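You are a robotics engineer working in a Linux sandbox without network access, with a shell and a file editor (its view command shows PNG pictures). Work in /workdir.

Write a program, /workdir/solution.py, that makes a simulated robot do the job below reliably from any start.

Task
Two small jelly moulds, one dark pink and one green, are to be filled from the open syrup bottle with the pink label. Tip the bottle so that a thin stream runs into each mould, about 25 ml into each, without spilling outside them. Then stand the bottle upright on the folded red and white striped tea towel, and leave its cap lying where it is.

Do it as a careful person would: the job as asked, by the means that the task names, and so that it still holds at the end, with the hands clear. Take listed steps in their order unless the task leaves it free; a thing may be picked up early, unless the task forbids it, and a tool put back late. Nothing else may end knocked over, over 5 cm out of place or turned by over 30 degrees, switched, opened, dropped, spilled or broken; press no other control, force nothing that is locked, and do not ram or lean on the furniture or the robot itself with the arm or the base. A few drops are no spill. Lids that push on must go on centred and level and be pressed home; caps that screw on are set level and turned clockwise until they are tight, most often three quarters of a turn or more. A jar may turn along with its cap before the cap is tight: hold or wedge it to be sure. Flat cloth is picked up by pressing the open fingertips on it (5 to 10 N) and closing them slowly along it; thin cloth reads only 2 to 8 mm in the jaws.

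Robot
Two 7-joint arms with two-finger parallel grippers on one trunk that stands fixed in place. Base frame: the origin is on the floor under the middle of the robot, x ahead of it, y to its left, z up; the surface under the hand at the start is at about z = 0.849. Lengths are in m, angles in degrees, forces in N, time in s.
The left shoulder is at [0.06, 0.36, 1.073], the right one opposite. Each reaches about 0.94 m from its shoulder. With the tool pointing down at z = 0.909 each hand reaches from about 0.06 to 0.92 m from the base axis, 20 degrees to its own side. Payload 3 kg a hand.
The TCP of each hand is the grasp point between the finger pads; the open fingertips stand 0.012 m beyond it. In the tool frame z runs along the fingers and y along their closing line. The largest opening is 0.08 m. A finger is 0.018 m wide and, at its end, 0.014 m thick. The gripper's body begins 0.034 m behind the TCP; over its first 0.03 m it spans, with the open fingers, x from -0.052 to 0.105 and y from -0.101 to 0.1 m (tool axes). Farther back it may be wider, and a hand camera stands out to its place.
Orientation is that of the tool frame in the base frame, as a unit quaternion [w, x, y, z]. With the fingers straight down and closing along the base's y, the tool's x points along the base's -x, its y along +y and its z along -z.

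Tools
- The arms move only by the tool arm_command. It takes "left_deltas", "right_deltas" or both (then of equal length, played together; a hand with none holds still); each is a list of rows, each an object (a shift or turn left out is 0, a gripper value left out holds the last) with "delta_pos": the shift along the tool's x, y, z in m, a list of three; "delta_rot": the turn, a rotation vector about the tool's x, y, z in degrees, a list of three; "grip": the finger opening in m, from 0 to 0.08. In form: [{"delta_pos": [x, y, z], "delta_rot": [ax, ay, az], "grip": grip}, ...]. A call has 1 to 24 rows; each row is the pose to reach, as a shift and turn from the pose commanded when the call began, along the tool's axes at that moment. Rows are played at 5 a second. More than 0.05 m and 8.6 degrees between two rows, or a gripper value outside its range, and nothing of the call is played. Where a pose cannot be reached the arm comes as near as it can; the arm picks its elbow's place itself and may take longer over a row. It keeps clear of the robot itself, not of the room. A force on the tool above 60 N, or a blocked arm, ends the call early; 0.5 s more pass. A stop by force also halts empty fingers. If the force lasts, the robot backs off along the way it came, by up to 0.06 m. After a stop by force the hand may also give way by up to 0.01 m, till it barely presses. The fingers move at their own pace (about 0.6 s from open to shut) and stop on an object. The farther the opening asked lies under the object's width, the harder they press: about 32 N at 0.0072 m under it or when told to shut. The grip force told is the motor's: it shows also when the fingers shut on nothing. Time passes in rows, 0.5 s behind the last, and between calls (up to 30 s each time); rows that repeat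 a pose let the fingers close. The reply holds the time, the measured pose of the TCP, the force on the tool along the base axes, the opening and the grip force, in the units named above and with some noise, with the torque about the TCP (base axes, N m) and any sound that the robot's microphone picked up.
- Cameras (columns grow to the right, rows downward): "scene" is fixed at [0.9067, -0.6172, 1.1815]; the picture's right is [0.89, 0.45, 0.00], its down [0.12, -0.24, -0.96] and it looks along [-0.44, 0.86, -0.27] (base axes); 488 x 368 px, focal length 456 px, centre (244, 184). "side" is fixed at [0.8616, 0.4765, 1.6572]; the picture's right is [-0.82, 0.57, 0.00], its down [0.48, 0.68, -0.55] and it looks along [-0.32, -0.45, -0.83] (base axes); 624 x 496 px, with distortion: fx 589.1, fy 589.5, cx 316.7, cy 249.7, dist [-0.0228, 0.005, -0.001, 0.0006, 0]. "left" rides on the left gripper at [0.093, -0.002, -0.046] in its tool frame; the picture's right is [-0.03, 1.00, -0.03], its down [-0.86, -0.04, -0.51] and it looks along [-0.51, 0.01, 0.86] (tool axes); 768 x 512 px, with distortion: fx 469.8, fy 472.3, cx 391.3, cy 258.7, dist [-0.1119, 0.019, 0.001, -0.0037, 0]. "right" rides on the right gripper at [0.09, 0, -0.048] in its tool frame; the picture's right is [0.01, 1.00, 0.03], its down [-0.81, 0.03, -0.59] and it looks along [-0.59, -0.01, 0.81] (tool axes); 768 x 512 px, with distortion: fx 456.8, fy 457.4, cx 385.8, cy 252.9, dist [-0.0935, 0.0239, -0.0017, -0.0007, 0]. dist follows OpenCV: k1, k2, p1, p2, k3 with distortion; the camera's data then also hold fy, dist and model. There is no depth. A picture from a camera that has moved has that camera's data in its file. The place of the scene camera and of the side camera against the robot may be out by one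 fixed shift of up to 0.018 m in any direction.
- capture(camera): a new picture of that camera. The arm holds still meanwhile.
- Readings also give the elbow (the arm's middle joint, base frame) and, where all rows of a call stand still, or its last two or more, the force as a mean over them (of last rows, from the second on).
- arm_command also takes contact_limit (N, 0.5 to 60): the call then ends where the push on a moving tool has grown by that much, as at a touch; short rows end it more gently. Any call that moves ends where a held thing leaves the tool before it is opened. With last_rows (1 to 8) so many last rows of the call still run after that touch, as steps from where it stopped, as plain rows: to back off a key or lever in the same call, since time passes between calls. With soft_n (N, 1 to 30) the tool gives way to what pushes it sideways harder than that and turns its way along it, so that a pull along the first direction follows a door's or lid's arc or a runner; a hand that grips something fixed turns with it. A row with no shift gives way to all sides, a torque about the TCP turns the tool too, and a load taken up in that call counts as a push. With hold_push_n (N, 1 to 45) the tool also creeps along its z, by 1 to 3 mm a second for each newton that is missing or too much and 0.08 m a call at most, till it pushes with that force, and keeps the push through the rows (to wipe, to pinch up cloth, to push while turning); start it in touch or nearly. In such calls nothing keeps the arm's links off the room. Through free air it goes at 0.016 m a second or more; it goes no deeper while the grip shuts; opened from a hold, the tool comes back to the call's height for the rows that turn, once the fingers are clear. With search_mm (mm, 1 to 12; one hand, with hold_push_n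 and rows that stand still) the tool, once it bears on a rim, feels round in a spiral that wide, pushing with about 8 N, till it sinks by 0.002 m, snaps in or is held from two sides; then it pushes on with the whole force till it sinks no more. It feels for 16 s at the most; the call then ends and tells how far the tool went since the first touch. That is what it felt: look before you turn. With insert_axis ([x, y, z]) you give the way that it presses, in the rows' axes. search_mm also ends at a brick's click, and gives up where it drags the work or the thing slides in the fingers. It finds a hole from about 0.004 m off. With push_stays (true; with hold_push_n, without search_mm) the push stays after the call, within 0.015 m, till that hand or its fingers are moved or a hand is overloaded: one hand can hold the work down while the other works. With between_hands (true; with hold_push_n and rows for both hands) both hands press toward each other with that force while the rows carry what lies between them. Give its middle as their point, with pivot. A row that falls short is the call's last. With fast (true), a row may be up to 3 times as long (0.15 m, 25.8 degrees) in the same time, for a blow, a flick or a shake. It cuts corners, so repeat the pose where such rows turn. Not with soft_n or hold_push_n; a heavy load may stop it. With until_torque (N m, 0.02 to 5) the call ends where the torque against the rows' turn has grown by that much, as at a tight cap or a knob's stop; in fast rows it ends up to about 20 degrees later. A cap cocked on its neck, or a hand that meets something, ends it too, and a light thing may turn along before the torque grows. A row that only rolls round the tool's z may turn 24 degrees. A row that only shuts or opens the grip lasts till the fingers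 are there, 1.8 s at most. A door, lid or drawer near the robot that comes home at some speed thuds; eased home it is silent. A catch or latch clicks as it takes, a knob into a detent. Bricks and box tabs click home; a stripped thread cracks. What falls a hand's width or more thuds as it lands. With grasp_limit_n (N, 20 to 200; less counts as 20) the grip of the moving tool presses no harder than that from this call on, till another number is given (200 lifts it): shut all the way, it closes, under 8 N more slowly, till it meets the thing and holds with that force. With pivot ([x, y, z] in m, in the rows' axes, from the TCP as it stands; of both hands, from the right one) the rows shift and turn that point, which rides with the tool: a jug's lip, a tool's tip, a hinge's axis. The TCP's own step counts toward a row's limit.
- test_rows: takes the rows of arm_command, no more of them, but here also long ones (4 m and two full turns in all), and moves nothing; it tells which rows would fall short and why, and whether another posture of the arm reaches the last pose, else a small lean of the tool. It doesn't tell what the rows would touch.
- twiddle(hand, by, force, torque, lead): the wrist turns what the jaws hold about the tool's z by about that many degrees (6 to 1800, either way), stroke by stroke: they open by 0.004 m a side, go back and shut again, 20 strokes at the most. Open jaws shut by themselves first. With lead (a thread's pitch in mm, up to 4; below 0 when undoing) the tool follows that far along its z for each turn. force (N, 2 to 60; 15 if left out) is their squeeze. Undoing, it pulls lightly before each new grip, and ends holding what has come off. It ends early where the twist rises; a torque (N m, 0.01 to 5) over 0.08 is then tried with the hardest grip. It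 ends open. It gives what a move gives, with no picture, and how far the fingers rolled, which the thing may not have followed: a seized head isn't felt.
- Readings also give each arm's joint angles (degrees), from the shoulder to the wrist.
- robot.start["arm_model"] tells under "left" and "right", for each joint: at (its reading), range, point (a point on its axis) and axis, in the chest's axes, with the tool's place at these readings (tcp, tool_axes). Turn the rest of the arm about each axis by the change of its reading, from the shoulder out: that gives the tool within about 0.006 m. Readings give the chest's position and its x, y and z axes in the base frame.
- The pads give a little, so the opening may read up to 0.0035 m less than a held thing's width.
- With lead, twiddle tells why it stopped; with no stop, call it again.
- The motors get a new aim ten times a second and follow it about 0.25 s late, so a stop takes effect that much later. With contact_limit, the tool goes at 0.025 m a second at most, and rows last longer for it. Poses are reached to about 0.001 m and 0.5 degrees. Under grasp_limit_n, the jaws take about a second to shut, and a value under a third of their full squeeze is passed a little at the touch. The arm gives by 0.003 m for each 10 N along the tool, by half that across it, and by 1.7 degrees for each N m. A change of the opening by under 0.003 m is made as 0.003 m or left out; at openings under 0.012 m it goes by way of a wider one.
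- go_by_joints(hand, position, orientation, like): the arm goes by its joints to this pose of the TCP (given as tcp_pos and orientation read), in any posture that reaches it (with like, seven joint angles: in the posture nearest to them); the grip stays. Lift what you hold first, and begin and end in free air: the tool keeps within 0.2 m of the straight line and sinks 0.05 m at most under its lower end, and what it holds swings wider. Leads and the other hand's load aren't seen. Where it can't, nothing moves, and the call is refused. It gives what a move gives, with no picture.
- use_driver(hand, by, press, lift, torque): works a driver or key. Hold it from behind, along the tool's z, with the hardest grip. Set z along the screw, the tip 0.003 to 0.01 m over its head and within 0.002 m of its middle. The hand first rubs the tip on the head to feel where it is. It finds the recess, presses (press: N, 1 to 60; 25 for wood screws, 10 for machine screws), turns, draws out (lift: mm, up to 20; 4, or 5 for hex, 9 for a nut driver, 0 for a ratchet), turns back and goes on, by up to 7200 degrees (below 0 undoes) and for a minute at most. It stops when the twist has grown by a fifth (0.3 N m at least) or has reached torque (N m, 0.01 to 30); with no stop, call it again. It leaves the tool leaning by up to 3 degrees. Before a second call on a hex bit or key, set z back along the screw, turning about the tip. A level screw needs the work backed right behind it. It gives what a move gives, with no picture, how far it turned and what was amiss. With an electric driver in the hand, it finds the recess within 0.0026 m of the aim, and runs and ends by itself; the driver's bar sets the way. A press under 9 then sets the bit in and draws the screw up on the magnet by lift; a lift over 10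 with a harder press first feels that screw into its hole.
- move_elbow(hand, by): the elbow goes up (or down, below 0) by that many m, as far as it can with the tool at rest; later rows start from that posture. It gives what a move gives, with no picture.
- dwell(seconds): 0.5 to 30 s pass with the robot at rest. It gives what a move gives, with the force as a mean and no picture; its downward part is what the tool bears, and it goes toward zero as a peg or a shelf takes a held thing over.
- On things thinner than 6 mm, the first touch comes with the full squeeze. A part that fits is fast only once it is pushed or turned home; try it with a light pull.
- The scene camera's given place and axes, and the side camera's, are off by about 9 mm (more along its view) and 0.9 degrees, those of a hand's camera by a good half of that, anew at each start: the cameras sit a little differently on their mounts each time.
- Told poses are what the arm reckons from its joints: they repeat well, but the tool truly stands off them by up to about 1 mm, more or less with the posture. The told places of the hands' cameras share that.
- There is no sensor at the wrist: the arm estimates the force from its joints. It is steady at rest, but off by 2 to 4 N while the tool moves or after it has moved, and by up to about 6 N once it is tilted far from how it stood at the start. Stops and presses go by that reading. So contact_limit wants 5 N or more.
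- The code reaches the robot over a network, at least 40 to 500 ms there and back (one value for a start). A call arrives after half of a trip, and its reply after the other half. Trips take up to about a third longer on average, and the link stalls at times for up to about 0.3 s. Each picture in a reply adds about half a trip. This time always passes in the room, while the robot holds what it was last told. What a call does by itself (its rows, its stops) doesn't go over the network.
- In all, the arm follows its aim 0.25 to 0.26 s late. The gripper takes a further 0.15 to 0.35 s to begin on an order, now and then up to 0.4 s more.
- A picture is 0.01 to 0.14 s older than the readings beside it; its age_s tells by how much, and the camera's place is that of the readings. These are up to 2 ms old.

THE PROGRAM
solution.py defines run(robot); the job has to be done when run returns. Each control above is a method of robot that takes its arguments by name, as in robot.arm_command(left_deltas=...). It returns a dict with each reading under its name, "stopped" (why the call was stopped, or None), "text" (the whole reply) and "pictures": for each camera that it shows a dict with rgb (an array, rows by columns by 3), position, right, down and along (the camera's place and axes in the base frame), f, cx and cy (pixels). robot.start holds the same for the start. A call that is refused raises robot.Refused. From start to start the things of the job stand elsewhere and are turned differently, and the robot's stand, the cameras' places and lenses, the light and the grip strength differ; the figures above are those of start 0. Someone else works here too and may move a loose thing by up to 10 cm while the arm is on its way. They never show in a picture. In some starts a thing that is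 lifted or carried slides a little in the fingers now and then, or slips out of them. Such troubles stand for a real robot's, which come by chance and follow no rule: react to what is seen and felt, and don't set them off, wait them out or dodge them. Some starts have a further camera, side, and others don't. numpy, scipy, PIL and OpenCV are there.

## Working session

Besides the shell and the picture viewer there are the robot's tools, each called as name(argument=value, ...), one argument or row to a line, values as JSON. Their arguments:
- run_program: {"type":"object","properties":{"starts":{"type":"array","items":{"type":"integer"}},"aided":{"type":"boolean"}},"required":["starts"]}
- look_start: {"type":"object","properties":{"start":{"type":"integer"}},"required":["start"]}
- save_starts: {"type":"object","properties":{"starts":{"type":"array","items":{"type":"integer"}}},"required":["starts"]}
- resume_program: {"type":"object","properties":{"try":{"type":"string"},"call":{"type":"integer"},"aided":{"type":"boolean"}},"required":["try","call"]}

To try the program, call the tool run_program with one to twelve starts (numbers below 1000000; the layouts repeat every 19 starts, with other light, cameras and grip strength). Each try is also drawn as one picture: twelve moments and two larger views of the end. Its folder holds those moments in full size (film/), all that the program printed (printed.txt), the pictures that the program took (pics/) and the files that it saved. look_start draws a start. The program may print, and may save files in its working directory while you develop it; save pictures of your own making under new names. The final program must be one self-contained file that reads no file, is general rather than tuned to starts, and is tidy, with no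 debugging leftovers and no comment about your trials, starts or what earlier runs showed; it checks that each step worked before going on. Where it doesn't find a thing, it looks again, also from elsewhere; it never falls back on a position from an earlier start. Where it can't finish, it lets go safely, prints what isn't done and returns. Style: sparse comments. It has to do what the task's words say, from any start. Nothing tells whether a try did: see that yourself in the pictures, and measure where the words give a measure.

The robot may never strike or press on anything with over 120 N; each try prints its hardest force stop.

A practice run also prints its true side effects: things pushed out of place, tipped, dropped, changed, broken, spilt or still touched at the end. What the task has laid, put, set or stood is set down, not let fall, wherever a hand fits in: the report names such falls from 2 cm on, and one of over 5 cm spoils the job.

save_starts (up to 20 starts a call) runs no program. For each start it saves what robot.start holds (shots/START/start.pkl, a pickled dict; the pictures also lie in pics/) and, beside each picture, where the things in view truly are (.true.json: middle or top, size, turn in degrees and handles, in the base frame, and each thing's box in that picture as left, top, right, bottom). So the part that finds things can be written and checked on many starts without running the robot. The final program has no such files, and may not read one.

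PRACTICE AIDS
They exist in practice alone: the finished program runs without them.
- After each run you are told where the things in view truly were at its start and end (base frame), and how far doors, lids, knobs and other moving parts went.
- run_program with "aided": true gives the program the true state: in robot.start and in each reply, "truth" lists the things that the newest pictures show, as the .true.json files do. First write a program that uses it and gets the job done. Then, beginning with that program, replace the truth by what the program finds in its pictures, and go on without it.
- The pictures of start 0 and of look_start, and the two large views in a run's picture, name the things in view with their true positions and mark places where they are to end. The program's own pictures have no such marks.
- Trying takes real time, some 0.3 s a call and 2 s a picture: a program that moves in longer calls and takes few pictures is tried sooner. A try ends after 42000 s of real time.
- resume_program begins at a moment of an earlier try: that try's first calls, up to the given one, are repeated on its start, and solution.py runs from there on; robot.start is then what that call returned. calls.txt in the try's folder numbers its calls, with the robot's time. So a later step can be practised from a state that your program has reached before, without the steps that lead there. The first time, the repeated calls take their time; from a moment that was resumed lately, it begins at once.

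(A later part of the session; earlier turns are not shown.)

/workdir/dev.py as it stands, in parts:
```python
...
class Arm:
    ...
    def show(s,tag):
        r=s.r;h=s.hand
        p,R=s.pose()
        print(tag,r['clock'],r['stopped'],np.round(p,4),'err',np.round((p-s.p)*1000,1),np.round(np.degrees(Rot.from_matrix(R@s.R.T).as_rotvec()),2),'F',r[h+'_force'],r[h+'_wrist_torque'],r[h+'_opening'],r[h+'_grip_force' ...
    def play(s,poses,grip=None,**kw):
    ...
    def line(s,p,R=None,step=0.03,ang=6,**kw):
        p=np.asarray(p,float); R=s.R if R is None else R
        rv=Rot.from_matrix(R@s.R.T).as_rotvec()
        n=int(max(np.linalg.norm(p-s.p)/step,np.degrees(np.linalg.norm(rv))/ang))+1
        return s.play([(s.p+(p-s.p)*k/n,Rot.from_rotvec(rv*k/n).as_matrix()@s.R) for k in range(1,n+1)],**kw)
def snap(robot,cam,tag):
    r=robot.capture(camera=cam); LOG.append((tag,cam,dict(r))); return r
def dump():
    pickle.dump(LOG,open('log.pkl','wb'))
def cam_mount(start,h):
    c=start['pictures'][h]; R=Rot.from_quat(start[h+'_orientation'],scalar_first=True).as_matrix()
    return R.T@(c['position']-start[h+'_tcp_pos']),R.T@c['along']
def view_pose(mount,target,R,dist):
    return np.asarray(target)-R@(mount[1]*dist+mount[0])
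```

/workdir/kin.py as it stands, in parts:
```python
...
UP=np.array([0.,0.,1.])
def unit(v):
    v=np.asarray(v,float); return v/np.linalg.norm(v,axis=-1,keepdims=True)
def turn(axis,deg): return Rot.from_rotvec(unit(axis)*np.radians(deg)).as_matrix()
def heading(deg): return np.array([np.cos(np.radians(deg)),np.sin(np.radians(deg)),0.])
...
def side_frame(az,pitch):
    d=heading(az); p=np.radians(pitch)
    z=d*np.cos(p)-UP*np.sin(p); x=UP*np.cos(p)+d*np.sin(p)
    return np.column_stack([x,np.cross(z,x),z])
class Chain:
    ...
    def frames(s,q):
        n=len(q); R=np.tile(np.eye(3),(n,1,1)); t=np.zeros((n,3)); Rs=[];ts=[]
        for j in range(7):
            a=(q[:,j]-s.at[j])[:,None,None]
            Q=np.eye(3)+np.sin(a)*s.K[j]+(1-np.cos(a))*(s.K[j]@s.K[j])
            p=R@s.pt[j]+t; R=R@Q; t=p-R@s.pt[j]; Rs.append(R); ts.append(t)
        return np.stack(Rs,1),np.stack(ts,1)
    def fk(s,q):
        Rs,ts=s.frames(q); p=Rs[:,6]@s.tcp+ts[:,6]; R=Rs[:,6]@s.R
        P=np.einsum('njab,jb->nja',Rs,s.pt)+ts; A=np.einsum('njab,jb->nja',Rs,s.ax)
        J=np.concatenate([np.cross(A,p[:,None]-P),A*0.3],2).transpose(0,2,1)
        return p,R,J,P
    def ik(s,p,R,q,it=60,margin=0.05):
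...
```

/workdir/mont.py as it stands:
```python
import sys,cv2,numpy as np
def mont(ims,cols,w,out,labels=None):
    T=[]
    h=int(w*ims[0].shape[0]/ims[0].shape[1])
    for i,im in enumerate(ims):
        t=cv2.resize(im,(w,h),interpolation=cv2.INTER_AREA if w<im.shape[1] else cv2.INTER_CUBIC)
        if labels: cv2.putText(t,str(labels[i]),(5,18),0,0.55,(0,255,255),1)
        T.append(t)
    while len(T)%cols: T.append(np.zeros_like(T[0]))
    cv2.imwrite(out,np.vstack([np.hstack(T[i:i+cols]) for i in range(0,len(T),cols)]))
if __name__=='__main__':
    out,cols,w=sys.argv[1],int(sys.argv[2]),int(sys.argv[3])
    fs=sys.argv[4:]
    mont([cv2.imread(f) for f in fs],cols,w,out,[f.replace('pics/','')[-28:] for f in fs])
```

run_program(
  starts=[5],
  aided=true,
)

```text
start 5: the program ran to its end; ended at 125 s after 75 calls; force stops 0; side effects: rose syrup bottle is still touched; picture: runs/002_start5/film.png
truly, at the start (base frame, m): table rose syrup bottle middle [0.667, 0.302, 0.963], turned -68.0 degrees; pink jelly mould middle [0.655, 0.084, 0.882], turned 67.0 degrees; green jelly mould middle [0.589, -0.097, 0.882], turned -18.0 degrees; folded tea towel middle [0.901, 0.312, 0.877]; lid middle [0.778, 0.502, 0.877], turned 167.0 degrees
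truly, at the end (base frame, m): table rose syrup bottle middle [0.619, 0.126, 1.032], turned -66.0 degrees; pink jelly mould middle [0.655, 0.084, 0.882], turned 67.0 degrees; green jelly mould middle [0.589, -0.097, 0.882], turned -18.0 degrees; folded tea towel middle [0.901, 0.312, 0.877]; lid middle [0.778, 0.502, 0.877], turned 167.0 degrees
23 0.9515] err [ 0.8 -0.7  5.4] [-18.83 -15.78  -0.03] F [0.0, -0.6, -0.6] [0.09, -0.01, 0.17] 0.054 52.7 [85.1, 20.1, -66.0, 129.0, 42.8, 37.6, 119.0]
  dw 108.3 None [0.5895 0.1623 0.9515] err [ 0.8 -0.7  5.4] [-18.83 -15.78  -0.03] F [0.0, -0.7, -0.6] [0.09, -0.01, 0.21] 0.054 52.7 [85.1, 20.1, -66.0, 129.0, 42.8, 37.6, 119.0]
  dw 110.4 None [0.5895 0.1623 0.9515] err [ 0.8 -0.7  5.4] [-18.83 -15.78  -0.03] F [0.0, -0.6, -0.5] [0.08, -0.02, 0.2] 0.054 53.0 [85.1, 20.1, -66.0, 129.0, 42.8, 37.6, 119.0]
[{'name': 'table rose syrup bottle', 'centre': [0.592, 0.159, 0.951], 'size': [0.056, 0.056, 0.188], 'yaw': -90.0, 'tilt': 68, 'foot_top_z': [0.884, 1.018]}, {'name': 'pink jelly mould', 'centre': [0.655, 0.084, 0.882], 'size': [0.06, 0.052, 0.027], 'yaw': 67.0, 'tilt': 0, 'foot_top_z': [0.869, 0.896]}]
t96 111.4 None [0.5895 0.1623 0.9515] err [-0.   0.2  0.3] [-21.12 -17.71  -0.03] F [0.0, -0.6, -0.6] [0.11, -0.02, 0.19] 0.054 53.1 [85.1, 20.1, -66.0, 129.0, 42.8, 37.6, 119.0]
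  dw 113.6 None [0.5895 0.1623 0.9515] err [-0.   0.2  0.3] [-21.12 -17.71  -0.03] F [0.0, -0.6, -0.5] [0.08, -0.03, 0.19] 0.054 53.3 [85.1, 20.1, -66.0, 129.0, 42.8, 37.6, 119.0]
  dw 115.7 None [0.5895 0.1623 0.9515] err [-0.   0.2  0.3] [-21.12 -17.71  -0.03] F [0.0, -0.7, -0.4] [0.09, -0.03, 0.2] 0.054 53.1 [85.1, 20.1, -66.0, 129.0, 42.8, 37.6, 119.0]
[{'name': 'table rose syrup bottle', 'centre': [0.592, 0.159, 0.951], 'size': [0.056, 0.056, 0.188], 'yaw': -90.0, 'tilt': 68, 'foot_top_z': [0.884, 1.018]}, {'name': 'pink jelly mould', 'centre': [0.655, 0.084, 0.882], 'size': [0.06, 0.052, 0.027], 'yaw': 67.0, 'tilt': 0, 'foot_top_z': [0.869, 0.896]}]
t99 116.7 None [0.5895 0.1623 0.9515] err [-0.9  1.4 -4.6] [-23.42 -19.63  -0.03] F [-0.1, -0.8, -0.5] [0.12, -0.02, 0.2] 0.054 53.6 [85.1, 20.1, -66.0, 129.0, 42.8, 37.6, 119.0]
  dw 119.0 None [0.5895 0.1623 0.9515] err [-0.9  1.4 -4.6] [-23.42 -19.63  -0.03] F [0.0, -0.7, -0.5] [0.11, 0.0, 0.2] 0.054 53.0 [85.1, 20.1, -66.0, 129.0, 42.8, 37.6, 119.0]
  dw 121.1 None [0.5895 0.1623 0.9515] err [-0.9  1.4 -4.6] [-23.42 -19.63  -0.03] F [0.0, -0.8, -0.5] [0.11, -0.03, 0.18] 0.054 52.9 [85.1, 20.1, -66.0, 129.0, 42.8, 37.6, 119.0]
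[{'name': 'table rose syrup bottle', 'centre': [0.592, 0.159, 0.951], 'size': [0.056, 0.056, 0.188], 'yaw': -90.0, 'tilt': 68, 'foot_top_z': [0.884, 1.018]}, {'name': 'pink jelly mould', 'centre': [0.655, 0.084, 0.882], 'size': [0.06, 0.052, 0.027], 'yaw': 67.0, 'tilt': 0, 'foot_top_z': [0.869, 0.896]}]
```

```bash
cd /workdir; ls runs/002_start5 runs/002_start5/pics | head -60; cut -c1-330 runs/002_start5/printed.txt | grep -v "^\[{" | head -105; head -20 runs/002_start5/calls.txt | cut -c1-200
```

```text
runs/002_start5:
calls.txt
film
film.png
log.pkl
pics
printed.txt
solution.py

runs/002_start5/pics:
000_left.json
000_left.png
000_right.json
000_right.png
000_scene.json
000_scene.png
000_side.json
000_side.png
004_left.json
004_left.png
018_left.json
018_left.png
025_right.json
025_right.png
030_right.json
030_right.png
035_right.json
035_right.png
040_right.json
040_right.png
045_right.json
045_right.png
050_right.json
050_right.png
055_right.json
055_right.png
060_right.json
060_right.png
064_left.json
064_left.png
066_right.json
066_right.png
071_right.json
071_right.png
076_right.json
076_right.png
081_right.json
081_right.png
086_right.json
086_right.png
090_right.json
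090_right.png
095_right.json
095_right.png
pre 5.4 None [0.6029 0.3784 1.1591] err [ 0.2 -0.2  0.1] [-0.26  0.18 -0.13] F [1.2, -0.8, -2.7] [-0.25, -0.09, 0.22] 0.08 0.0 [-7.2, -10.7, -11.2, 136.6, 94.9, 66.7, 54.3]
clock: 5.4
left_tcp_pos: [0.6029, 0.3784, 1.1591]
left_orientation: [0.28, 0.684, -0.318, 0.594]
left_force: [1.2, -0.8, -2.7]
left_wrist_torque: [-0.25, -0.09, 0.22]
left_opening: 0.08
left_grip_force: 0.0
left_joint angles: [-7.2, -10.7, -11.2, 136.6, 94.9, 66.7, 54.3]
left_elbow: [0.079, 0.3789, 1.3989]
right_tcp_pos: [0.5821, -0.0652, 1.1905]
right_orientation: [0.0, 0.0, 1.0, 0.0]
right_force: [-1.3, 0.9, 0.0]
right_wrist_torque: [-0.17, -0.09, -0.02]
right_opening: 0.08
right_grip_force: 0.0
right_joint angles: [23.6, 6.9, 6.3, 92.3, -0.7, 80.9, 29.9]
right_elbow: [0.166, -0.304, 1.3768]
left joints allow a turn about the tool's z of: [260.0, -60.0]
chest position: [-0.0001, -0.0001, 1.0727]
chest axes: [[1.0, 0.0, 0.0001], [0.0, 1.0, 0.0], [-0.0001, 0.0, 1.0]] []
low 7.4 None [0.6029 0.3788 0.9588] err [ 0.2  0.2 -0.2] [-0.18 -0.04 -0.15] F [1.1, -2.4, -1.4] [-0.11, -0.08, 0.26] 0.08 0.1 [-8.3, 13.9, -12.1, 137.7, 104.9, 76.2, 28.8]
in 10.2 None [0.6658 0.3031 0.9588] err [ 0.1 -0.4 -0.2] [-0.11  0.11 -0.14] F [1.1, -0.8, -1.9] [-0.18, -0.15, 0.18] 0.08 0.1 [-2.4, 18.8, -6.1, 129.4, 114.3, 68.4, 30.1]
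dw 12.8 None [0.6656 0.303  0.9589] err [-0.1 -0.5 -0.1] [-0.15  0.05 -0.32] F [1.0, -0.8, -2.0] [-0.19, -0.15, 0.19] 0.08 0.1 [-2.3, 18.8, -6.1, 129.5, 114.3, 68.5, 30.1]
dw 15.7 None [0.6656 0.303  0.9589] err [-0.1 -0.5 -0.1] [-0.04  0.08 -0.22] F [1.0, -0.9, -1.9] [-0.18, -0.17, 0.19] 0.08 0.0 [-2.3, 18.8, -6.1, 129.5, 114.3, 68.5, 30.1]
dw 18.3 None [0.6656 0.303  0.9589] err [-0.1 -0.5 -0.1] [-0.04  0.08 -0.22] F [1.0, -0.9, -1.9] [-0.19, -0.15, 0.17] 0.08 0.0 [-2.3, 18.8, -6.1, 129.5, 114.3, 68.5, 30.1]
clock: 18.3
left_tcp_pos: [0.6656, 0.303, 0.9589]
left_orientation: [0.279, 0.684, -0.32, 0.594]
left_force: [1.0, -0.9, -1.9]
left_mean force: [1.03, -0.9, -1.93]
left_wrist_torque: [-0.19, -0.15, 0.17]
left_opening: 0.08
left_grip_force: 0.0
left_joint angles: [-2.3, 18.8, -6.1, 129.5, 114.3, 68.5, 30.1]
left_elbow: [0.239, 0.376, 1.3459]
right_tcp_pos: [0.5822, -0.0653, 1.1904]
right_orientation: [0.0, 0.0, 1.0, 0.0]
right_force: [-1.1, 0.1, 0.5]
right_mean force: [-1.09, 0.19, 0.53]
right_wrist_torque: [-0.03, -0.21, 0.07]
right_opening: 0.08
right_grip_force: 0.1
right_joint angles: [23.6, 6.9, 6.3, 92.3, -0.7, 80.9, 29.9]
right_elbow: [0.166, -0.304, 1.3768]
chest position: [0.0, -0.0001, 1.0727]
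chest axes: [[1.0, 0.0, 0.0], [0.0, 1.0, 0.0], [0.0, 0.0, 1.0]]
grip 20.4 None [0.6657 0.3031 0.9589] err [-0.  -0.4 -0.1] [-0.19  0.14 -0.21] F [2.0, -0.7, -1.7] [-0.18, -0.16, 0.09] 0.054 53.4 [-2.4, 18.8, -6.1, 129.5, 114.3, 68.5, 30.2]
lift 22.4 None [0.6662 0.3035 1.0593] err [ 0.5 -0.   0.3] [ 0.   -0.21 -0.27] F [1.9, 0.6, -2.0] [-0.16, 0.06, 0.06] 0.054 52.5 [-1.7, 6.5, -5.9, 130.4, 109.6, 63.0, 40.7]
dw 25.0 None [0.6657 0.3034 1.059 ] err [-0.  -0.1  0. ] [-0.03 -0.28 -0.24] F [1.0, 0.6, -1.8] [-0.09, 0.06, 0.04] 0.054 53.0 [-1.7, 6.5, -5.9, 130.5, 109.7, 63.1, 40.6]
dw 27.6 None [0.6657 0.3034 1.059 ] err [-0.  -0.1  0. ] [-0.03 -0.28 -0.24] F [1.0, 0.6, -1.8] [-0.11, 0.04, 0.07] 0.054 53.0 [-1.7, 6.5, -5.9, 130.5, 109.7, 63.1, 40.6]
dw 30.2 None [0.6657 0.3034 1.059 ] err [-0.  -0.1  0. ] [-0.03 -0.28 -0.24] F [1.0, 0.7, -1.7] [-0.11, 0.05, 0.06] 0.054 53.8 [-1.7, 6.5, -5.9, 130.5, 109.7, 63.1, 40.6]
taken
view 36.1 None [0.6438 0.064  1.1368] err [-1.5 -5.   1.4] [-0.9  -0.44  3.66] F [-0.5, 0.7, 1.6] [-0.11, -0.11, 0.11] 0.08 0.1 [87.5, 65.3, -97.9, 82.5, 83.0, 90.4, 118.9]
over 38.9 None [0.6409 0.0998 0.9981] err [-0.6 -0.3  0.1] [ 0.   -0.21 -0.27] F [1.1, 1.0, -2.4] [0.03, -0.01, 0.11] 0.054 53.3 [11.3, 13.1, 6.3, 129.7, 137.0, 51.4, 23.3]
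57 43.4 None [0.5927 0.1582 0.9615] err [-0.4  0.4 -0.7] [-0.21 -0.28  0.04] F [1.4, 0.6, -2.2] [-0.05, 0.03, 0.13] 0.054 53.2 [27.9, 6.3, -6.4, 134.8, 37.8, 20.2, 118.2]
t60 44.6 None [0.5919 0.1594 0.9606] err [0.1 0.  0.6] [-0.1  -0.08  0.11] F [-0.1, 0.8, -0.8] [-0.11, 0.02, 0.17] 0.054 52.8 [59.6, 8.4, -38.7, 133.4, 38.9, 24.9, 118.8]
  dw 46.9 None [0.5919 0.1592 0.9601] err [ 0.1 -0.2  0.1] [-0.1  -0.08  0.11] F [-0.1, 0.9, -2.5] [-0.14, 0.07, 0.23] 0.054 53.1 [59.5, 8.5, -38.5, 133.4, 38.9, 24.9, 118.7]
  dw 49.0 None [0.5919 0.1592 0.9601] err [ 0.1 -0.2  0.1] [-0.1  -0.08  0.11] F [0.0, 1.0, -2.4] [-0.15, 0.07, 0.22] 0.054 52.4 [59.5, 8.5, -38.5, 133.4, 38.9, 24.9, 118.7]
t63 50.2 None [0.5907 0.1608 0.9572] err [0.1 0.1 0.3] [ 0.12 -0.23  0.03] F [0.8, -0.5, -3.1] [0.03, 0.03, 0.19] 0.054 53.2 [74.8, 12.3, -54.4, 132.0, 39.9, 29.3, 119.2]
  dw 52.5 None [0.5907 0.1608 0.9572] err [0.1 0.1 0.3] [ 0.12 -0.23  0.03] F [0.9, -0.5, -3.0] [0.01, 0.07, 0.21] 0.054 52.9 [74.8, 12.2, -54.4, 132.0, 39.9, 29.2, 119.2]
  dw 54.6 None [0.5907 0.1608 0.9572] err [0.1 0.1 0.3] [ 0.12 -0.23  0.03] F [1.0, -0.4, -3.0] [0.0, 0.08, 0.18] 0.054 53.5 [74.8, 12.2, -54.3, 132.0, 39.9, 29.2, 119.2]
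t66 55.8 None [0.5896 0.1617 0.9542] err [-0.1 -0.2  0.4] [ 0.04 -0.12  0.09] F [1.4, 0.5, 0.2] [0.03, 0.11, 0.21] 0.054 52.7 [82.2, 16.5, -62.5, 130.4, 41.9, 33.9, 118.9]
  dw 58.0 None [0.5896 0.1616 0.9538] err [-0.1 -0.3 -0. ] [-0.11 -0.17  0.09] F [2.3, 0.9, -1.0] [-0.09, 0.16, 0.2] 0.054 53.3 [82.1, 16.6, -62.4, 130.4, 42.0, 33.8, 118.8]
  dw 60.1 None [0.5896 0.1616 0.9538] err [-0.1 -0.3 -0. ] [-0.11 -0.17  0.09] F [2.2, 0.8, -1.0] [-0.08, 0.19, 0.21] 0.054 52.7 [82.1, 16.6, -62.4, 130.4, 42.0, 33.8, 118.8]
t69 61.4 None [0.5895 0.1623 0.9515] err [ 0.6 -0.5  0.6] [-0.44 -0.36 -0.03] F [-0.3, -0.4, -0.4] [0.09, -0.05, 0.2] 0.054 52.9 [85.1, 20.1, -66.0, 129.0, 42.8, 37.7, 119.0]
  dw 63.6 None [0.5895 0.1623 0.9515] err [ 0.6 -0.5  0.6] [-0.44 -0.36 -0.03] F [-0.3, -0.4, -0.6] [0.09, -0.06, 0.2] 0.054 52.7 [85.1, 20.1, -66.0, 129.0, 42.8, 37.6, 119.0]
  dw 65.7 None [0.5895 0.1623 0.9515] err [ 0.6 -0.5  0.6] [-0.44 -0.36 -0.03] F [-0.2, -0.4, -0.5] [0.07, -0.02, 0.22] 0.054 53.0 [85.1, 20.1, -66.0, 129.0, 42.8, 37.6, 119.0]
t72 66.9 None [0.5895 0.1623 0.9515] err [ 1.2 -1.2  3.5] [-2.73 -2.28 -0.03] F [-0.2, -0.4, -0.5] [0.08, -0.03, 0.2] 0.054 53.1 [85.1, 20.1, -66.0, 129.0, 42.8, 37.6, 119.0]
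  dw 69.2 None [0.5895 0.1623 0.9515] err [ 1.2 -1.2  3.5] [-2.73 -2.28 -0.03] F [-0.2, -0.4, -0.6] [0.07, -0.04, 0.21] 0.054 52.6 [85.1, 20.1, -66.0, 129.0, 42.8, 37.6, 119.0]
  dw 71.3 None [0.5895 0.1623 0.9515] err [ 1.2 -1.2  3.5] [-2.73 -2.28 -0.03] F [-0.2, -0.3, -0.6] [0.07, -0.02, 0.2] 0.054 53.2 [85.1, 20.1, -66.0, 129.0, 42.8, 37.6, 119.0]
t75 72.5 None [0.5895 0.1623 0.9515] err [ 1.7 -1.8  6.4] [-5.03 -4.21 -0.03] F [-0.2, -0.3, -0.6] [0.08, -0.02, 0.2] 0.054 52.6 [85.1, 20.1, -66.0, 129.0, 42.8, 37.6, 119.0]
  dw 74.8 None [0.5895 0.1623 0.9515] err [ 1.7 -1.8  6.4] [-5.03 -4.21 -0.03] F [-0.2, -0.3, -0.6] [0.07, -0.04, 0.19] 0.054 52.7 [85.1, 20.1, -66.0, 129.0, 42.8, 37.6, 119.0]
  dw 76.9 None [0.5895 0.1623 0.9515] err [ 1.7 -1.8  6.4] [-5.03 -4.21 -0.03] F [-0.1, -0.4, -0.7] [0.1, -0.06, 0.2] 0.054 52.7 [85.1, 20.1, -66.0, 129.0, 42.8, 37.6, 119.0]
t78 78.1 None [0.5895 0.1623 0.9515] err [ 2.  -2.1  7.2] [-7.33 -6.14 -0.03] F [-0.2, -0.5, -0.6] [0.1, -0.03, 0.21] 0.054 53.1 [85.1, 20.1, -66.0, 129.0, 42.8, 37.6, 119.0]
  dw 80.3 None [0.5895 0.1623 0.9515] err [ 2.  -2.1  7.2] [-7.33 -6.14 -0.03] F [-0.1, -0.5, -0.6] [0.08, -0.03, 0.19] 0.054 53.5 [85.1, 20.1, -66.0, 129.0, 42.8, 37.6, 119.0]
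  dw 82.4 None [0.5895 0.1623 0.9515] err [ 2.  -2.1  7.2] [-7.33 -6.14 -0.03] F [-0.2, -0.5, -0.5] [0.07, -0.04, 0.21] 0.054 53.1 [85.1, 20.1, -66.0, 129.0, 42.8, 37.6, 119.0]
t81 83.6 None [0.5895 0.1623 0.9515] err [ 2.1 -2.2  8. ] [-9.63 -8.07 -0.03] F [-0.2, -0.5, -0.5] [0.08, -0.03, 0.21] 0.054 53.6 [85.1, 20.1, -66.0, 129.0, 42.8, 37.6, 119.0]
  dw 85.9 None [0.5895 0.1623 0.9515] err [ 2.1 -2.2  8. ] [-9.63 -8.07 -0.03] F [-0.2, -0.4, -0.6] [0.07, -0.05, 0.2] 0.054 52.7 [85.1, 20.1, -66.0, 129.0, 42.8, 37.6, 119.0]
  dw 88.0 None [0.5895 0.1623 0.9515] err [ 2.1 -2.2  8. ] [-9.63 -8.07 -0.03] F [-0.1, -0.5, -0.5] [0.07, -0.01, 0.2] 0.054 52.9 [85.1, 20.1, -66.0, 129.0, 42.8, 37.6, 119.0]
clock: 88.0
left_tcp_pos: [0.5895, 0.1623, 0.9515]
left_orientation: [0.05, 0.9, -0.42, 0.107]
left_force: [-0.1, -0.5, -0.5]
left_mean force: [-0.15, -0.49, -0.57]
left_wrist_torque: [0.07, -0.01, 0.2]
left_opening: 0.054
left_grip_force: 52.9
left_joint angles: [85.1, 20.1, -66.0, 129.0, 42.8, 37.6, 119.0]
left_elbow: [0.1469, 0.227, 1.3581]
right_tcp_pos: [0.6437, 0.0638, 1.1371]
right_orientation: [-0.083, 0.837, 0.521, 0.147]
right_force: [-0.5, -0.2, -0.4]
right_mean force: [-0.39, -0.12, -0.43]
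right_wrist_torque: [0.05, -0.08, 0.03]
right_opening: 0.08
right_grip_force: 0.1
right_joint angles: [87.6, 65.2, -97.9, 82.5, 82.9, 90.3, 118.9]
right_elbow: [0.154, -0.082, 1.2159]
chest position: [0.0, -0.0001, 1.0727]
chest axes: [[1.0, 0.0, 0.0], [0.0, 1.0, 0.0], [0.0, 0.0, 1.0]]
t84 89.5 None [0.5895 0.1623 0.9515] err [ 2.  -2.2  8.8] [-11.93 -10.    -0.03] F [-0.2, -0.7, -0.6] [0.1, -0.03, 0.21] 0.054 53.3 [85.1, 20.1, -66.0, 129.0, 42.8, 37.6, 119.0]
  dw 91.8 None [0.5895 0.1623 0.9515] err [ 2.  -2.2  8.8] [-11.93 -10.    -0.03] F [-0.1, -0.6, -0.6] [0.08, -0.04, 0.22] 0.054 53.0 [85.1, 20.1, -66.0, 129.0, 42.8, 37.6, 119.0]
  dw 93.9 None [0.5895 0.1623 0.9515] err [ 2.  -2.2  8.8] [-11.93 -10.    -0.03] F [-0.1, -0.6, -0.6] [0.08, -0.04, 0.2] 0.054 53.7 [85.1, 20.1, -66.0, 129.0, 42.8, 37.6, 119.0]
t87 95.1 None [0.5895 0.1623 0.9515] err [ 1.8 -1.9  9.6] [-14.23 -11.92  -0.03] F [-0.1, -0.4, -0.5] [0.07, -0.03, 0.2] 0.054 52.9 [85.1, 20.1, -66.0, 129.0, 42.8, 37.6, 119.0]
1 5.4 s arm_command
2 7.4 s arm_command
3 7.5 s capture
4 10.2 s arm_command
5 12.8 s dwell
6 15.7 s dwell
7 18.3 s dwell
8 20.4 s arm_command
9 22.4 s arm_command
10 25.0 s dwell
11 27.6 s dwell
12 30.2 s dwell
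13 30.3 s capture
14 36.1 s arm_command
15 38.9 s arm_command
16 43.4 s arm_command
17 44.6 s arm_command
18 44.7 s capture
19 46.9 s dwell
20 49.0 s dwell
```

View /workdir/runs/002_start5/film.png

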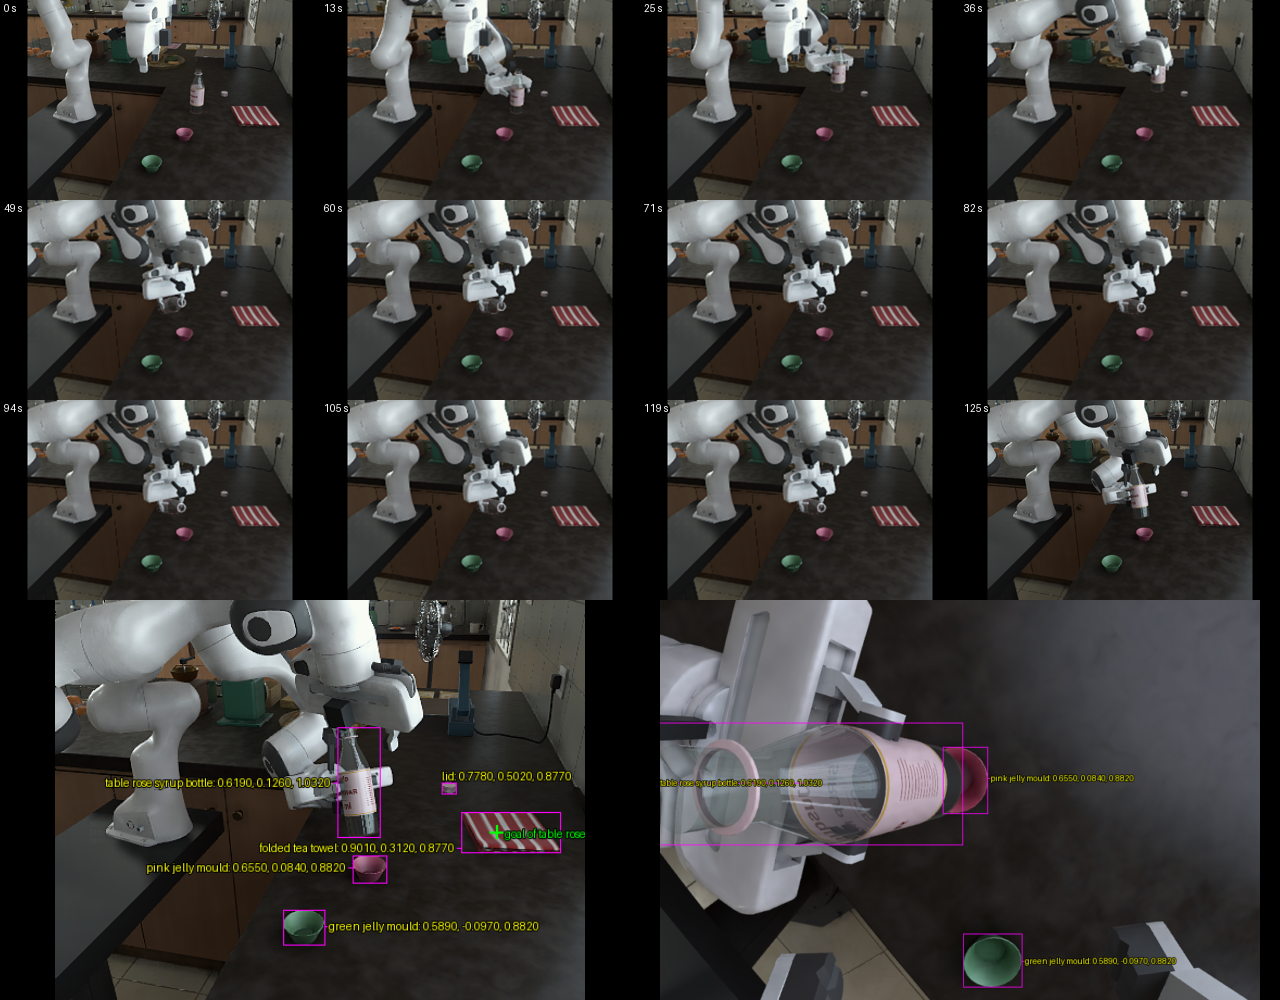

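```bash
cd /workdir; P=runs/002_start5/pics; python3 mont.py v/a.png 2 768 $P/004_left.png $P/018_left.png $P/060_right.png $P/064_left.png; head -1 runs/002_start5/printed.txt | cut -c1-900
```

```text
[{'name': 'table rose syrup bottle', 'centre': [0.667, 0.302, 0.963], 'size': [0.056, 0.056, 0.188], 'yaw': -68.0, 'tilt': 0, 'foot_top_z': [0.869, 1.057]}, {'name': 'pink jelly mould', 'centre': [0.655, 0.084, 0.882], 'size': [0.06, 0.052, 0.027], 'yaw': 67.0, 'tilt': 0, 'foot_top_z': [0.869, 0.896]}, {'name': 'green jelly mould', 'centre': [0.589, -0.097, 0.882], 'size': [0.06, 0.052, 0.027], 'yaw': -18.0, 'tilt': 0, 'foot_top_z': [0.869, 0.896]}, {'name': 'folded tea towel', 'centre': [0.901, 0.312, 0.877], 'corners': [[0.85, 0.216, 0.88], [0.991, 0.249, 0.88], [0.953, 0.408, 0.88], [0.812, 0.374, 0.88]], 'top_z': 0.885}, {'name': 'lid', 'centre': [0.778, 0.502, 0.877], 'size': [0.032, 0.032, 0.016], 'yaw': 167.0, 'tilt': 0, 'foot_top_z': [0.869, 0.885]}]
```

View /workdir/v/a.png

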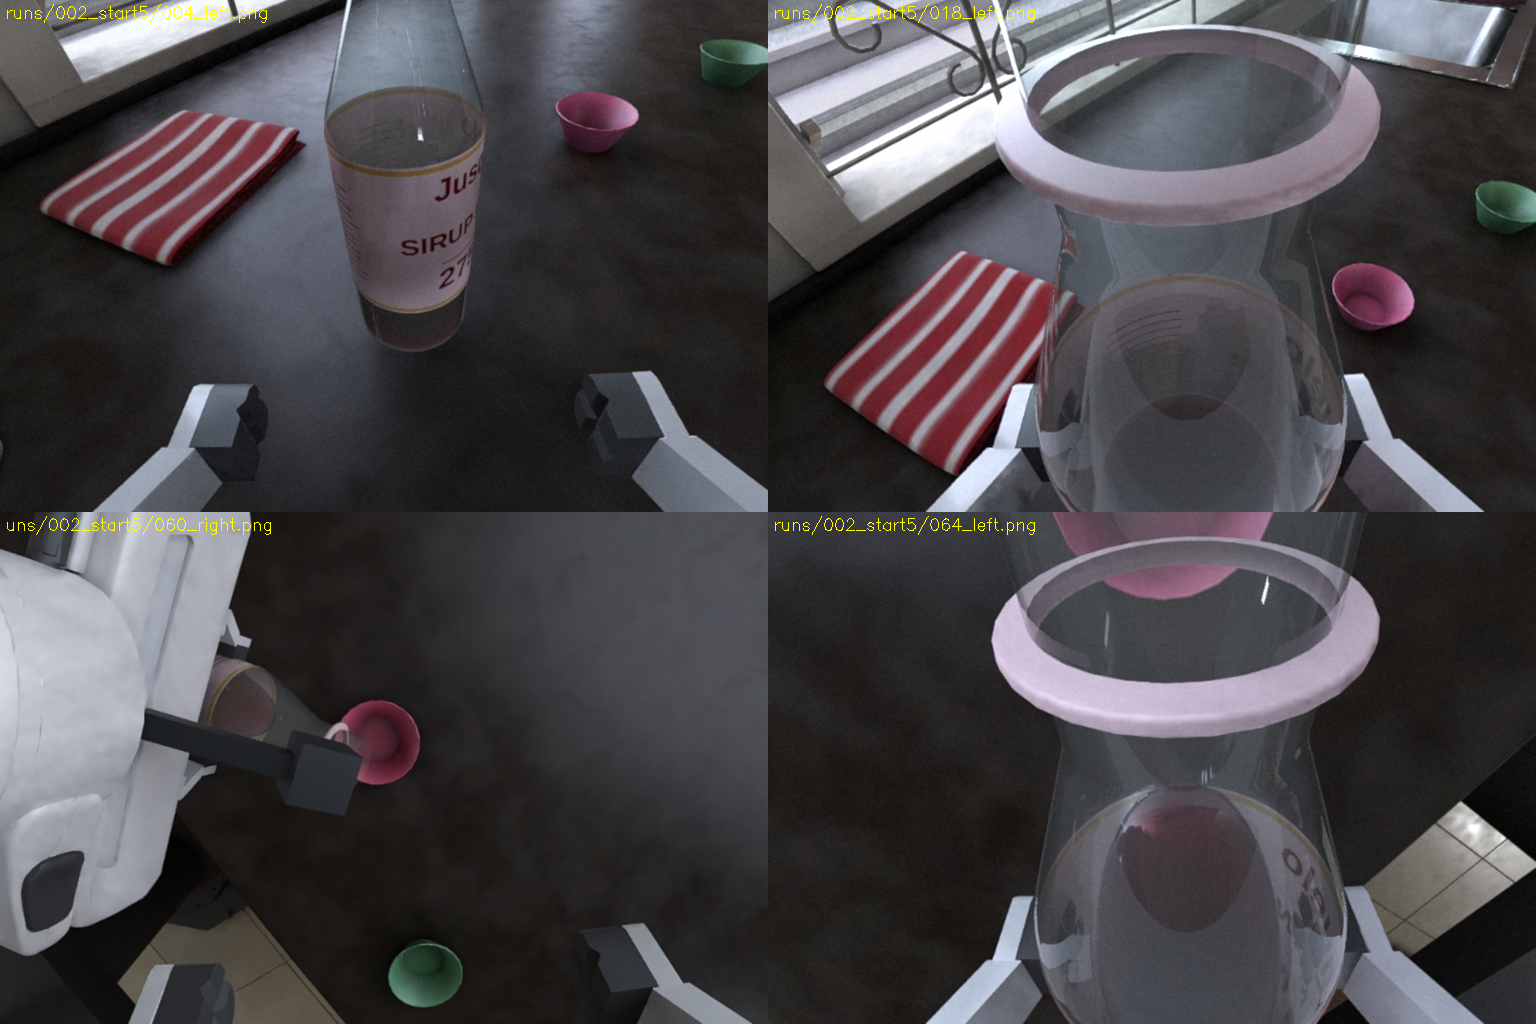

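```bash
cd /workdir; cat > t2.py <<'E'
from kin import *
np.set_printoptions(precision=1,suppress=True,linewidth=200)
d=pickle.load(open('shots/5/start.pkl','rb'))
ch=Chain(d,'left')
Q=np.radians([d['left_joint angles'],[-7.2, -10.7, -11.2, 136.6, 94.9, 66.7, 54.3],[-8.3, 13.9, -12.1, 137.7, 104.9, 76.2, 28.8],[-2.4, 18.8, -6.1, 129.4, 114.3, 68.4, 30.1],[-1.7, 6.5, -5.9, 130.4, 109.6, 63.0, 40.7],[11.3, 13.1, 6.3, 129.7, 137.0, 51.4, 23.3],[27.9, 6.3, -6.4, 134.8, 37.8, 20.2, 118.2]])
p,R,_,_=ch.fk(Q)
print(p*1000)
for i in range(len(Q)-1):
    q=Q[i:i+1].copy(); rv=Rot.from_matrix(R[i+1]@R[i].T).as_rotvec()
    for k in np.linspace(0,1,40):
        q,e=ch.ik(p[i]+(p[i+1]-p[i])*k,Rot.from_rotvec(rv*k).as_matrix()@R[i],q,margin=0)
    print(np.degrees(q[0]),np.degrees(Q[i+1]))
E
python3 t2.py
```

```text
[[ 505.   408.9 1209.7]
 [ 603.   378.8 1159.3]
 [ 603.1  378.9  958.6]
 [ 666.1  303.5  958.9]
 [ 666.3  303.3 1059.4]
 [ 640.5   99.3  998.1]
 [ 593.2  158.2  961.9]]
[ -7.4 -10.7 -11.  136.6  94.9  66.7  54.3] [ -7.2 -10.7 -11.2 136.6  94.9  66.7  54.3]
[ -8.2  13.9 -12.2 137.7 104.9  76.2  28.8] [ -8.3  13.9 -12.1 137.7 104.9  76.2  28.8]
[ -2.1  18.8  -6.4 129.4 114.4  68.5  30.1] [ -2.4  18.8  -6.1 129.4 114.3  68.4  30.1]
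[ -1.5   6.5  -6.1 130.4 109.6  63.   40.7] [ -1.7   6.5  -5.9 130.4 109.6  63.   40.7]
[ 11.7  13.1   5.9 129.7 137.   51.5  23.4] [ 11.3  13.1   6.3 129.7 137.   51.4  23.3]
[ 21.6   6.2  -0.1 135.   36.4  19.8 119. ] [ 27.9   6.3  -6.4 134.8  37.8  20.2 118.2]
```

```bash
cd /workdir; cat >> kin.py <<'E'
    def body(s):
        P,A=s.pt,s.ax; x,y,z=s.R.T
        upper=unit(P[2]-P[0]); fore=A[4]*np.sign(A[4]@(P[4]-P[3])); o7=P[6]-0.107*z
        B=[(1,P[0]+k*0.06*A[1],0.07) for k in (-1,1)]
        B+=[(2,P[0]+d*upper,0.068) for d in (0.11,0.19,0.27)]
        B+=[(3,P[3]+k*0.055*A[3],0.064) for k in (-1,1)]
        B+=[(4,P[4]-d*fore,0.066) for d in (0.29,0.22)]
        B+=[(4,P[4]-d*fore+e*A[5],r) for d,e,r in ((0.16,0.06,0.048),(0.08,0.09,0.04),(0,0.075,0.06))]
        B+=[(5,P[4],0.058),(5,o7-0.025*z,0.058),(5,o7+0.02*z,0.055),(6,o7+0.07*z,0.052)]
        T=[((0,b,c),0.032) for b in (-0.075,-0.04,0,0.04,0.075) for c in (-0.062,-0.095)]
        T+=[((-0.035,0,-0.055),0.022),((0.102,0,-0.06),0.028),((0.06,0,-0.085),0.018)]
        T+=[((0,b,c),0.014) for b in (-0.048,0.048) for c in (-0.02,0.002)]
        B+=[(6,s.tcp+s.R@c,r) for c,r in T]
        s.link=np.array([b[0] for b in B]); s.ball=np.array([b[1] for b in B]); s.rad=np.array([b[2] for b in B])
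    def balls(s,q):
        Rs,ts=s.frames(q)
        return np.einsum('nkab,kb->nka',Rs[:,s.link],s.ball)+ts[:,s.link]
    def track(s,poses,q,floor):
        margin=np.full(len(q),9.);clear=np.full(len(q),9.);err=np.zeros(len(q));Q=[]
        for p,R in poses:
            q,e=s.ik(p,R,q,it=6,margin=0); Q.append(q)
            err=np.maximum(err,e); margin=np.minimum(margin,np.minimum(q-s.lo,s.hi-q).min(1))
            clear=np.minimum(clear,(s.balls(q)[:,:,2]-s.rad).min(1)-floor)
        return np.array(Q),np.degrees(margin),clear,err
    def best(s,poses,floor,n=80,near=None):
        rng=np.random.default_rng(0); q=rng.uniform(s.lo,s.hi,(n,7)); q[:,:3]*=0.5
        q,e=s.ik(*poses[0],q); q=q[e<1e-3]
        if not len(q): return None
        Q,m,c,e=s.track(poses,q,floor)
        sc=np.minimum(m,25)/25+np.minimum(c,0.02)/0.02*2-100*(e>1e-3)-0.1*np.abs(Q[0][:,2])-0.05*np.abs(np.diff(Q,axis=0)).sum((0,2))
        if near is not None: sc-=0.2*np.linalg.norm(Q[0]-near,axis=1)
        i=sc.argmax(); return Q[:,i],m[i],c[i],e[i]
E
cat > t3.py <<'E'
from kin import *
np.set_printoptions(precision=0,suppress=True,linewidth=200)
d=pickle.load(open('shots/5/start.pkl','rb'))
ch=Chain(d,'left'); ch.body()
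m=np.array([0.655,0.084,0.896])
for az in (-80,-55):
  for beta in (-90,-60,-40,-20,0,20,40,60,90):
    R=side_frame(az,0); dr=heading(az+beta); lip=R.T@(UP*(0.188-0.105)+dr*0.012)
    def pose(t):
        Rt=turn(np.cross(UP,dr),t)@R
        h=max(0.188*np.cos(np.radians(t))+0.016*np.sin(np.radians(t))-0.015,0.025)
        return m+UP*h-Rt@lip,Rt
    Q,mg,c,e=ch.best([pose(t) for t in range(0,101,10)],0.869)
    print(az,beta,round(mg),round(c,3),round(e,4),np.degrees(Q[0]),np.degrees(Q[-1]))
E
python3 t3.py
```

```text
-80 -90 54 -0.048 0.0 [  8.  29.   1. 113. 105.  78.  36.] [ 10.  42.  -4.  97. 105.  81. -60.]
-80 -60 44 -0.008 0.0 [  7.  28.   1. 114. 104.  79.  36.] [ 24.  25.  -7. 112. 120.  28. -56.]
-80 -40 29 0.012 0.0 [  7.  28.   1. 115. 104.  79.  36.] [ 34.  25.  -7. 116.  79.  -4.   4.]
-80 -20 28 0.026 0.0 [ 56.  42. -54. 118. 126. 103.  44.] [ 92.  71. -85. 114.  77.  56.  57.]
-80 0 26 0.042 0.0 [ 60.  45. -59. 119. 129. 106.  46.] [ 84.  73. -88. 102.  64.  84.  84.]
-80 20 17 0.026 0.0 [ 68.  55. -68. 121. 139. 114.  52.] [ 73.  78. -92.  91.  72. 113. 102.]
-80 40 0 0.014 0.1232 [-33.  36.  46. 117.  90.  60.  32.] [ 21.  29. -10.  98.  35.  85. 119.]
-80 60 0 -0.005 0.1447 [-48.  52.  67. 118.  76.  42.  34.] [ -2.  26.  12. 111.  54.  76. 119.]
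-80 90 0 -0.048 0.0312 [  7.  26.   2. 118. 105.  78.  34.] [  3.  24.   9. 129. 108.  77. 119.]
-55 -90 30 -0.048 0.0 [ 13.  21.   2. 125. 134.  64.  23.] [ 20.  32. -11. 115. 132.  71. -72.]
-55 -60 17 -0.008 0.0 [ 67.  33. -55. 129. 146.  80.  38.] [ 91.  63. -75. 122. 147.  37. -16.]
-55 -40 25 0.012 0.0 [ 43.  22. -30. 128. 139.  72.  29.] [ 81.  37. -55. 125.  60.   1.  62.]
-55 -20 18 0.026 0.0 [ 69.  32. -56. 130. 146.  80.  38.] [ 95.  58. -79. 118.  52.  48.  95.]
-55 0 7 0.042 0.0 [ 81.  44. -68. 132. 155.  87.  47.] [ 87.  65. -85. 106.  58.  82. 112.]
-55 20 0 0.048 0.3341 [-55.  70.  81. 120. 122.  19. -18.] [ -6.  52.  43.  63. 164. -33.  -3.]
-55 40 0 0.019 0.2552 [-55.  70.  81. 120. 123.  19. -19.] [-22.  64.  64.  69. 164. -33.  15.]
-55 60 0 -0.008 0.1417 [ 23.  19.  -7. 129. 137.  66.  23.] [ 22.  17.  -6. 125.  83.  59. 119.]
-55 90 25 -0.048 0.0 [-23.  25.  41. 126. 131.  55.  13.] [-35.  38.  58. 131. 136.  50.  94.]
```

```bash
cd /workdir; cat >> dev.py <<'E'
def joints(A,ch,q):
    p,R,_,_=ch.fk(q[None])
    A.r=A.robot.go_by_joints(hand=A.hand,position=p[0].tolist(),orientation=Rot.from_matrix(R[0]).as_quat(scalar_first=True).tolist(),like=np.degrees(q).tolist())
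    A.p,A.R=p[0],R[0]; print('want',np.round(np.degrees(q),1)); A.show('joints')
E
cat > e2.py <<'E'
def run(robot):
    st=robot.start
    T={t['name']:t for t in st['truth']}
    L=Arm(robot,'left');Rr=Arm(robot,'right'); cl=Chain(st,'left');cl.body(); cr=Chain(st,'right');cr.body()
    b=np.array(T['table rose syrup bottle']['centre']); z0,z1=T['table rose syrup bottle']['foot_top_z']; H=z1-z0
    m=np.array(T['pink jelly mould']['centre']); m[2]=T['pink jelly mould']['foot_top_z'][1]
    az=-60; R=side_frame(az,0); GH=0.105; g=np.array([b[0],b[1],z0+GH])
    try:
        L.line(g-heading(az)*0.1+UP*0.2,R)
        L.line(g-heading(az)*0.1,R)
        L.line(g-heading(az)*0.001,R,step=0.015)
        L.play([(L.p,L.R)]*3,grip=0.0); L.show('grip')
        L.line(L.p+UP*0.1,step=0.015)
        mt=cam_mount(st,'right'); Rv=side_frame(10,25)
        Q,*a=cr.best([(view_pose(mt,m+UP*0.02,Rv,0.26),Rv)],z0,near=Rr.q()); print(a)
        Rv=side_frame(70,25)
        Q,*a=cr.best([(view_pose(mt,m+UP*0.02,Rv,0.26),Rv)],z0,near=Rr.q()); print(a)
        joints(Rr,cr,Q[0]); print(Rr.r['text'][:300])
        az=-70;beta=-35
        R=side_frame(az,0); dr=heading(az+beta); lip=R.T@(UP*(H-GH)+dr*0.012+heading(az)*0.001)
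        def pose(t):
            Rt=turn(np.cross(UP,dr),t)@R
            h=max(H*np.cos(np.radians(t))+0.016*np.sin(np.radians(t))-0.015,0.025)
            return m+UP*h-dr*0.005-Rt@lip,Rt
        Q,*a=cl.best([pose(t) for t in range(0,101,10)],z0,near=L.q()); print(a)
        p,R0=pose(0)
        q,e=cl.ik(p+UP*0.08,R0,Q[:1]); joints(L,cl,q[0])
        L.play([(pose(t)[0]+UP*0.08*(1-t/60),pose(t)[1]) for t in range(3,61,3)]); L.show('60')
        last=60
        for t in [70,76,79,81,83,84,85,86,87,88,89,90,91,92]:
            L.play([pose(x) for x in np.linspace(last,t,6)[1:]]); L.show(f't{t}'); last=t
            snap(robot,'right',t);snap(robot,'left',t)
            f=[]
            for i in range(3):
                L.r=robot.dwell(seconds=1); f.append((L.r['clock'],L.r['left_mean force'][2],[k for k in L.r if k not in st and 'force' not in k]))
            print('   ',f)
        L.play([pose(t) for t in range(90,39,-5)])
        snap(robot,'right','end');snap(robot,'left','end')
    finally: dump()
E
cat kin.py dev.py e2.py > solution.py
```

```text
(no output)
```

run_program(
  starts=[5],
  aided=true,
)

```text
start 5: the program ran to its end; ended at 121 s after 95 calls; force stops 0; side effects: rose syrup bottle tipped; rose syrup bottle is still touched; picture: runs/003_start5/film.png
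truly, at the start (base frame, m): table rose syrup bottle middle [0.667, 0.302, 0.963], turned -68.0 degrees; pink jelly mould middle [0.655, 0.084, 0.882], turned 67.0 degrees; green jelly mould middle [0.589, -0.097, 0.882], turned -18.0 degrees; folded tea towel middle [0.901, 0.312, 0.877]; lid middle [0.778, 0.502, 0.877], turned 167.0 degrees
truly, at the end (base frame, m): table rose syrup bottle middle [0.675, 0.157, 0.971], turned -71.0 degrees; pink jelly mould middle [0.655, 0.084, 0.882], turned 67.0 degrees; green jelly mould middle [0.589, -0.097, 0.882], turned -18.0 degrees; folded tea towel middle [0.901, 0.312, 0.877]; lid middle [0.778, 0.502, 0.877], turned 167.0 degrees
0.8, 0.9, -1.5] [-0.1, 0.12, 0.2] 0.0546 53.1 [29.0, 22.4, -5.8, 120.4, 71.4, 4.3, 32.2]
    [(46.8, -1.48, []), (48.4, -1.46, []), (50.0, -1.46, [])]
t83 51.6 None [0.6776 0.1695 0.9235] err [ 0.1 -0.6 -0.1] [ 0.08 -0.    0.02] F [-0.5, 0.2, -0.9] [-0.12, -0.04, 0.14] 0.0546 53.5 [30.7, 22.9, -7.0, 120.7, 68.9, 2.7, 34.3]
    [(53.5, -0.83, []), (55.1, -0.82, []), (56.9, -0.83, [])]
t84 58.6 None [0.678  0.1698 0.9245] err [ 0.5 -0.2 -0.6] [ 0.06 -0.2   0.09] F [-0.1, 0.2, -1.9] [-0.13, 0.06, 0.23] 0.0546 53.3 [31.4, 23.0, -7.5, 120.9, 67.9, 1.8, 35.0]
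    [(60.5, -2.44, []), (62.1, -2.43, []), (63.7, -2.41, [])]
t85 65.3 None [0.678  0.17   0.9263] err [ 0.6  0.1 -0.2] [-0.1   0.07  0.01] F [1.5, -1.4, -3.9] [0.02, -0.05, 0.14] 0.0546 53.7 [33.0, 22.9, -9.2, 121.3, 65.5, 1.7, 37.3]
    [(67.3, -3.78, []), (68.9, -3.81, []), (70.5, -3.81, [])]
t86 72.1 None [0.6778 0.1698 0.9277] err [ 0.4 -0.  -0.3] [-0.27  0.07  0.11] F [1.9, 0.4, -1.9] [-0.03, 0.2, 0.09] 0.0546 52.6 [34.4, 22.9, -10.6, 121.7, 63.7, 1.4, 39.1]
    [(74.0, -1.9, []), (75.6, -1.91, []), (77.2, -1.92, [])]
t87 78.8 None [0.677  0.1699 0.929 ] err [-0.4  0.2 -0.5] [ 0.16 -0.11  0.14] F [1.8, 0.8, -2.6] [-0.14, 0.17, 0.07] 0.0546 53.0 [36.8, 22.9, -12.8, 122.3, 61.0, 0.7, 41.6]
    [(80.7, -2.11, []), (82.3, -2.11, []), (83.9, -2.09, [])]
t88 85.5 None [0.6774 0.1696 0.9311] err [0.1 0.1 0.2] [0.03 0.06 0.16] F [2.6, 1.1, 0.0] [-0.07, 0.37, 0.05] 0.0546 53.4 [39.0, 22.9, -15.2, 122.7, 58.6, 0.9, 44.0]
    [(87.5, -0.09, []), (89.1, -0.11, []), (90.7, -0.1, [])]
t89 92.3 None [0.6777 0.1696 0.9323] err [ 0.4  0.2 -0.1] [ 0.06  0.26 -0.04] F [2.0, -0.2, -1.7] [0.04, 0.12, 0.02] 0.0546 53.0 [41.1, 23.1, -17.4, 123.0, 56.6, 0.8, 46.0]
    [(94.2, -1.81, []), (95.8, -1.8, []), (97.4, -1.78, [])]
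t90 99.1 None [0.6771 0.1697 0.9333] err [-0.1  0.6 -0.5] [-0.09  0.24 -0.03] F [2.5, -1.3, -1.0] [0.05, 0.28, 0.11] 0.0546 53.2 [43.3, 23.2, -19.7, 123.4, 54.7, 0.8, 47.9]
    [(101.0, -0.19, []), (102.6, -0.18, []), (104.2, -0.2, [])]
t91 105.8 None [0.6772 0.1693 0.9349] err [ 0.   0.4 -0.4] [ 0.05 -0.17 -0.  ] F [1.3, 1.1, -1.7] [-0.1, 0.04, 0.05] 0.0546 52.9 [45.1, 23.4, -21.4, 123.7, 53.3, 0.1, 49.3]
    [(107.7, -1.66, []), (109.3, -1.67, []), (110.9, -1.64, [])]
t92 112.6 None [0.6769 0.1689 0.9369] err [-0.2  0.2  0.2] [ 0.1  -0.04 -0.02] F [0.1, -0.4, -1.5] [0.06, 0.03, 0.15] 0.0546 53.0 [47.9, 23.6, -24.3, 124.1, 51.4, 0.3, 51.4]
    [(114.5, -1.49, []), (116.1, -1.48, []), (117.7, -1.49, [])]
```

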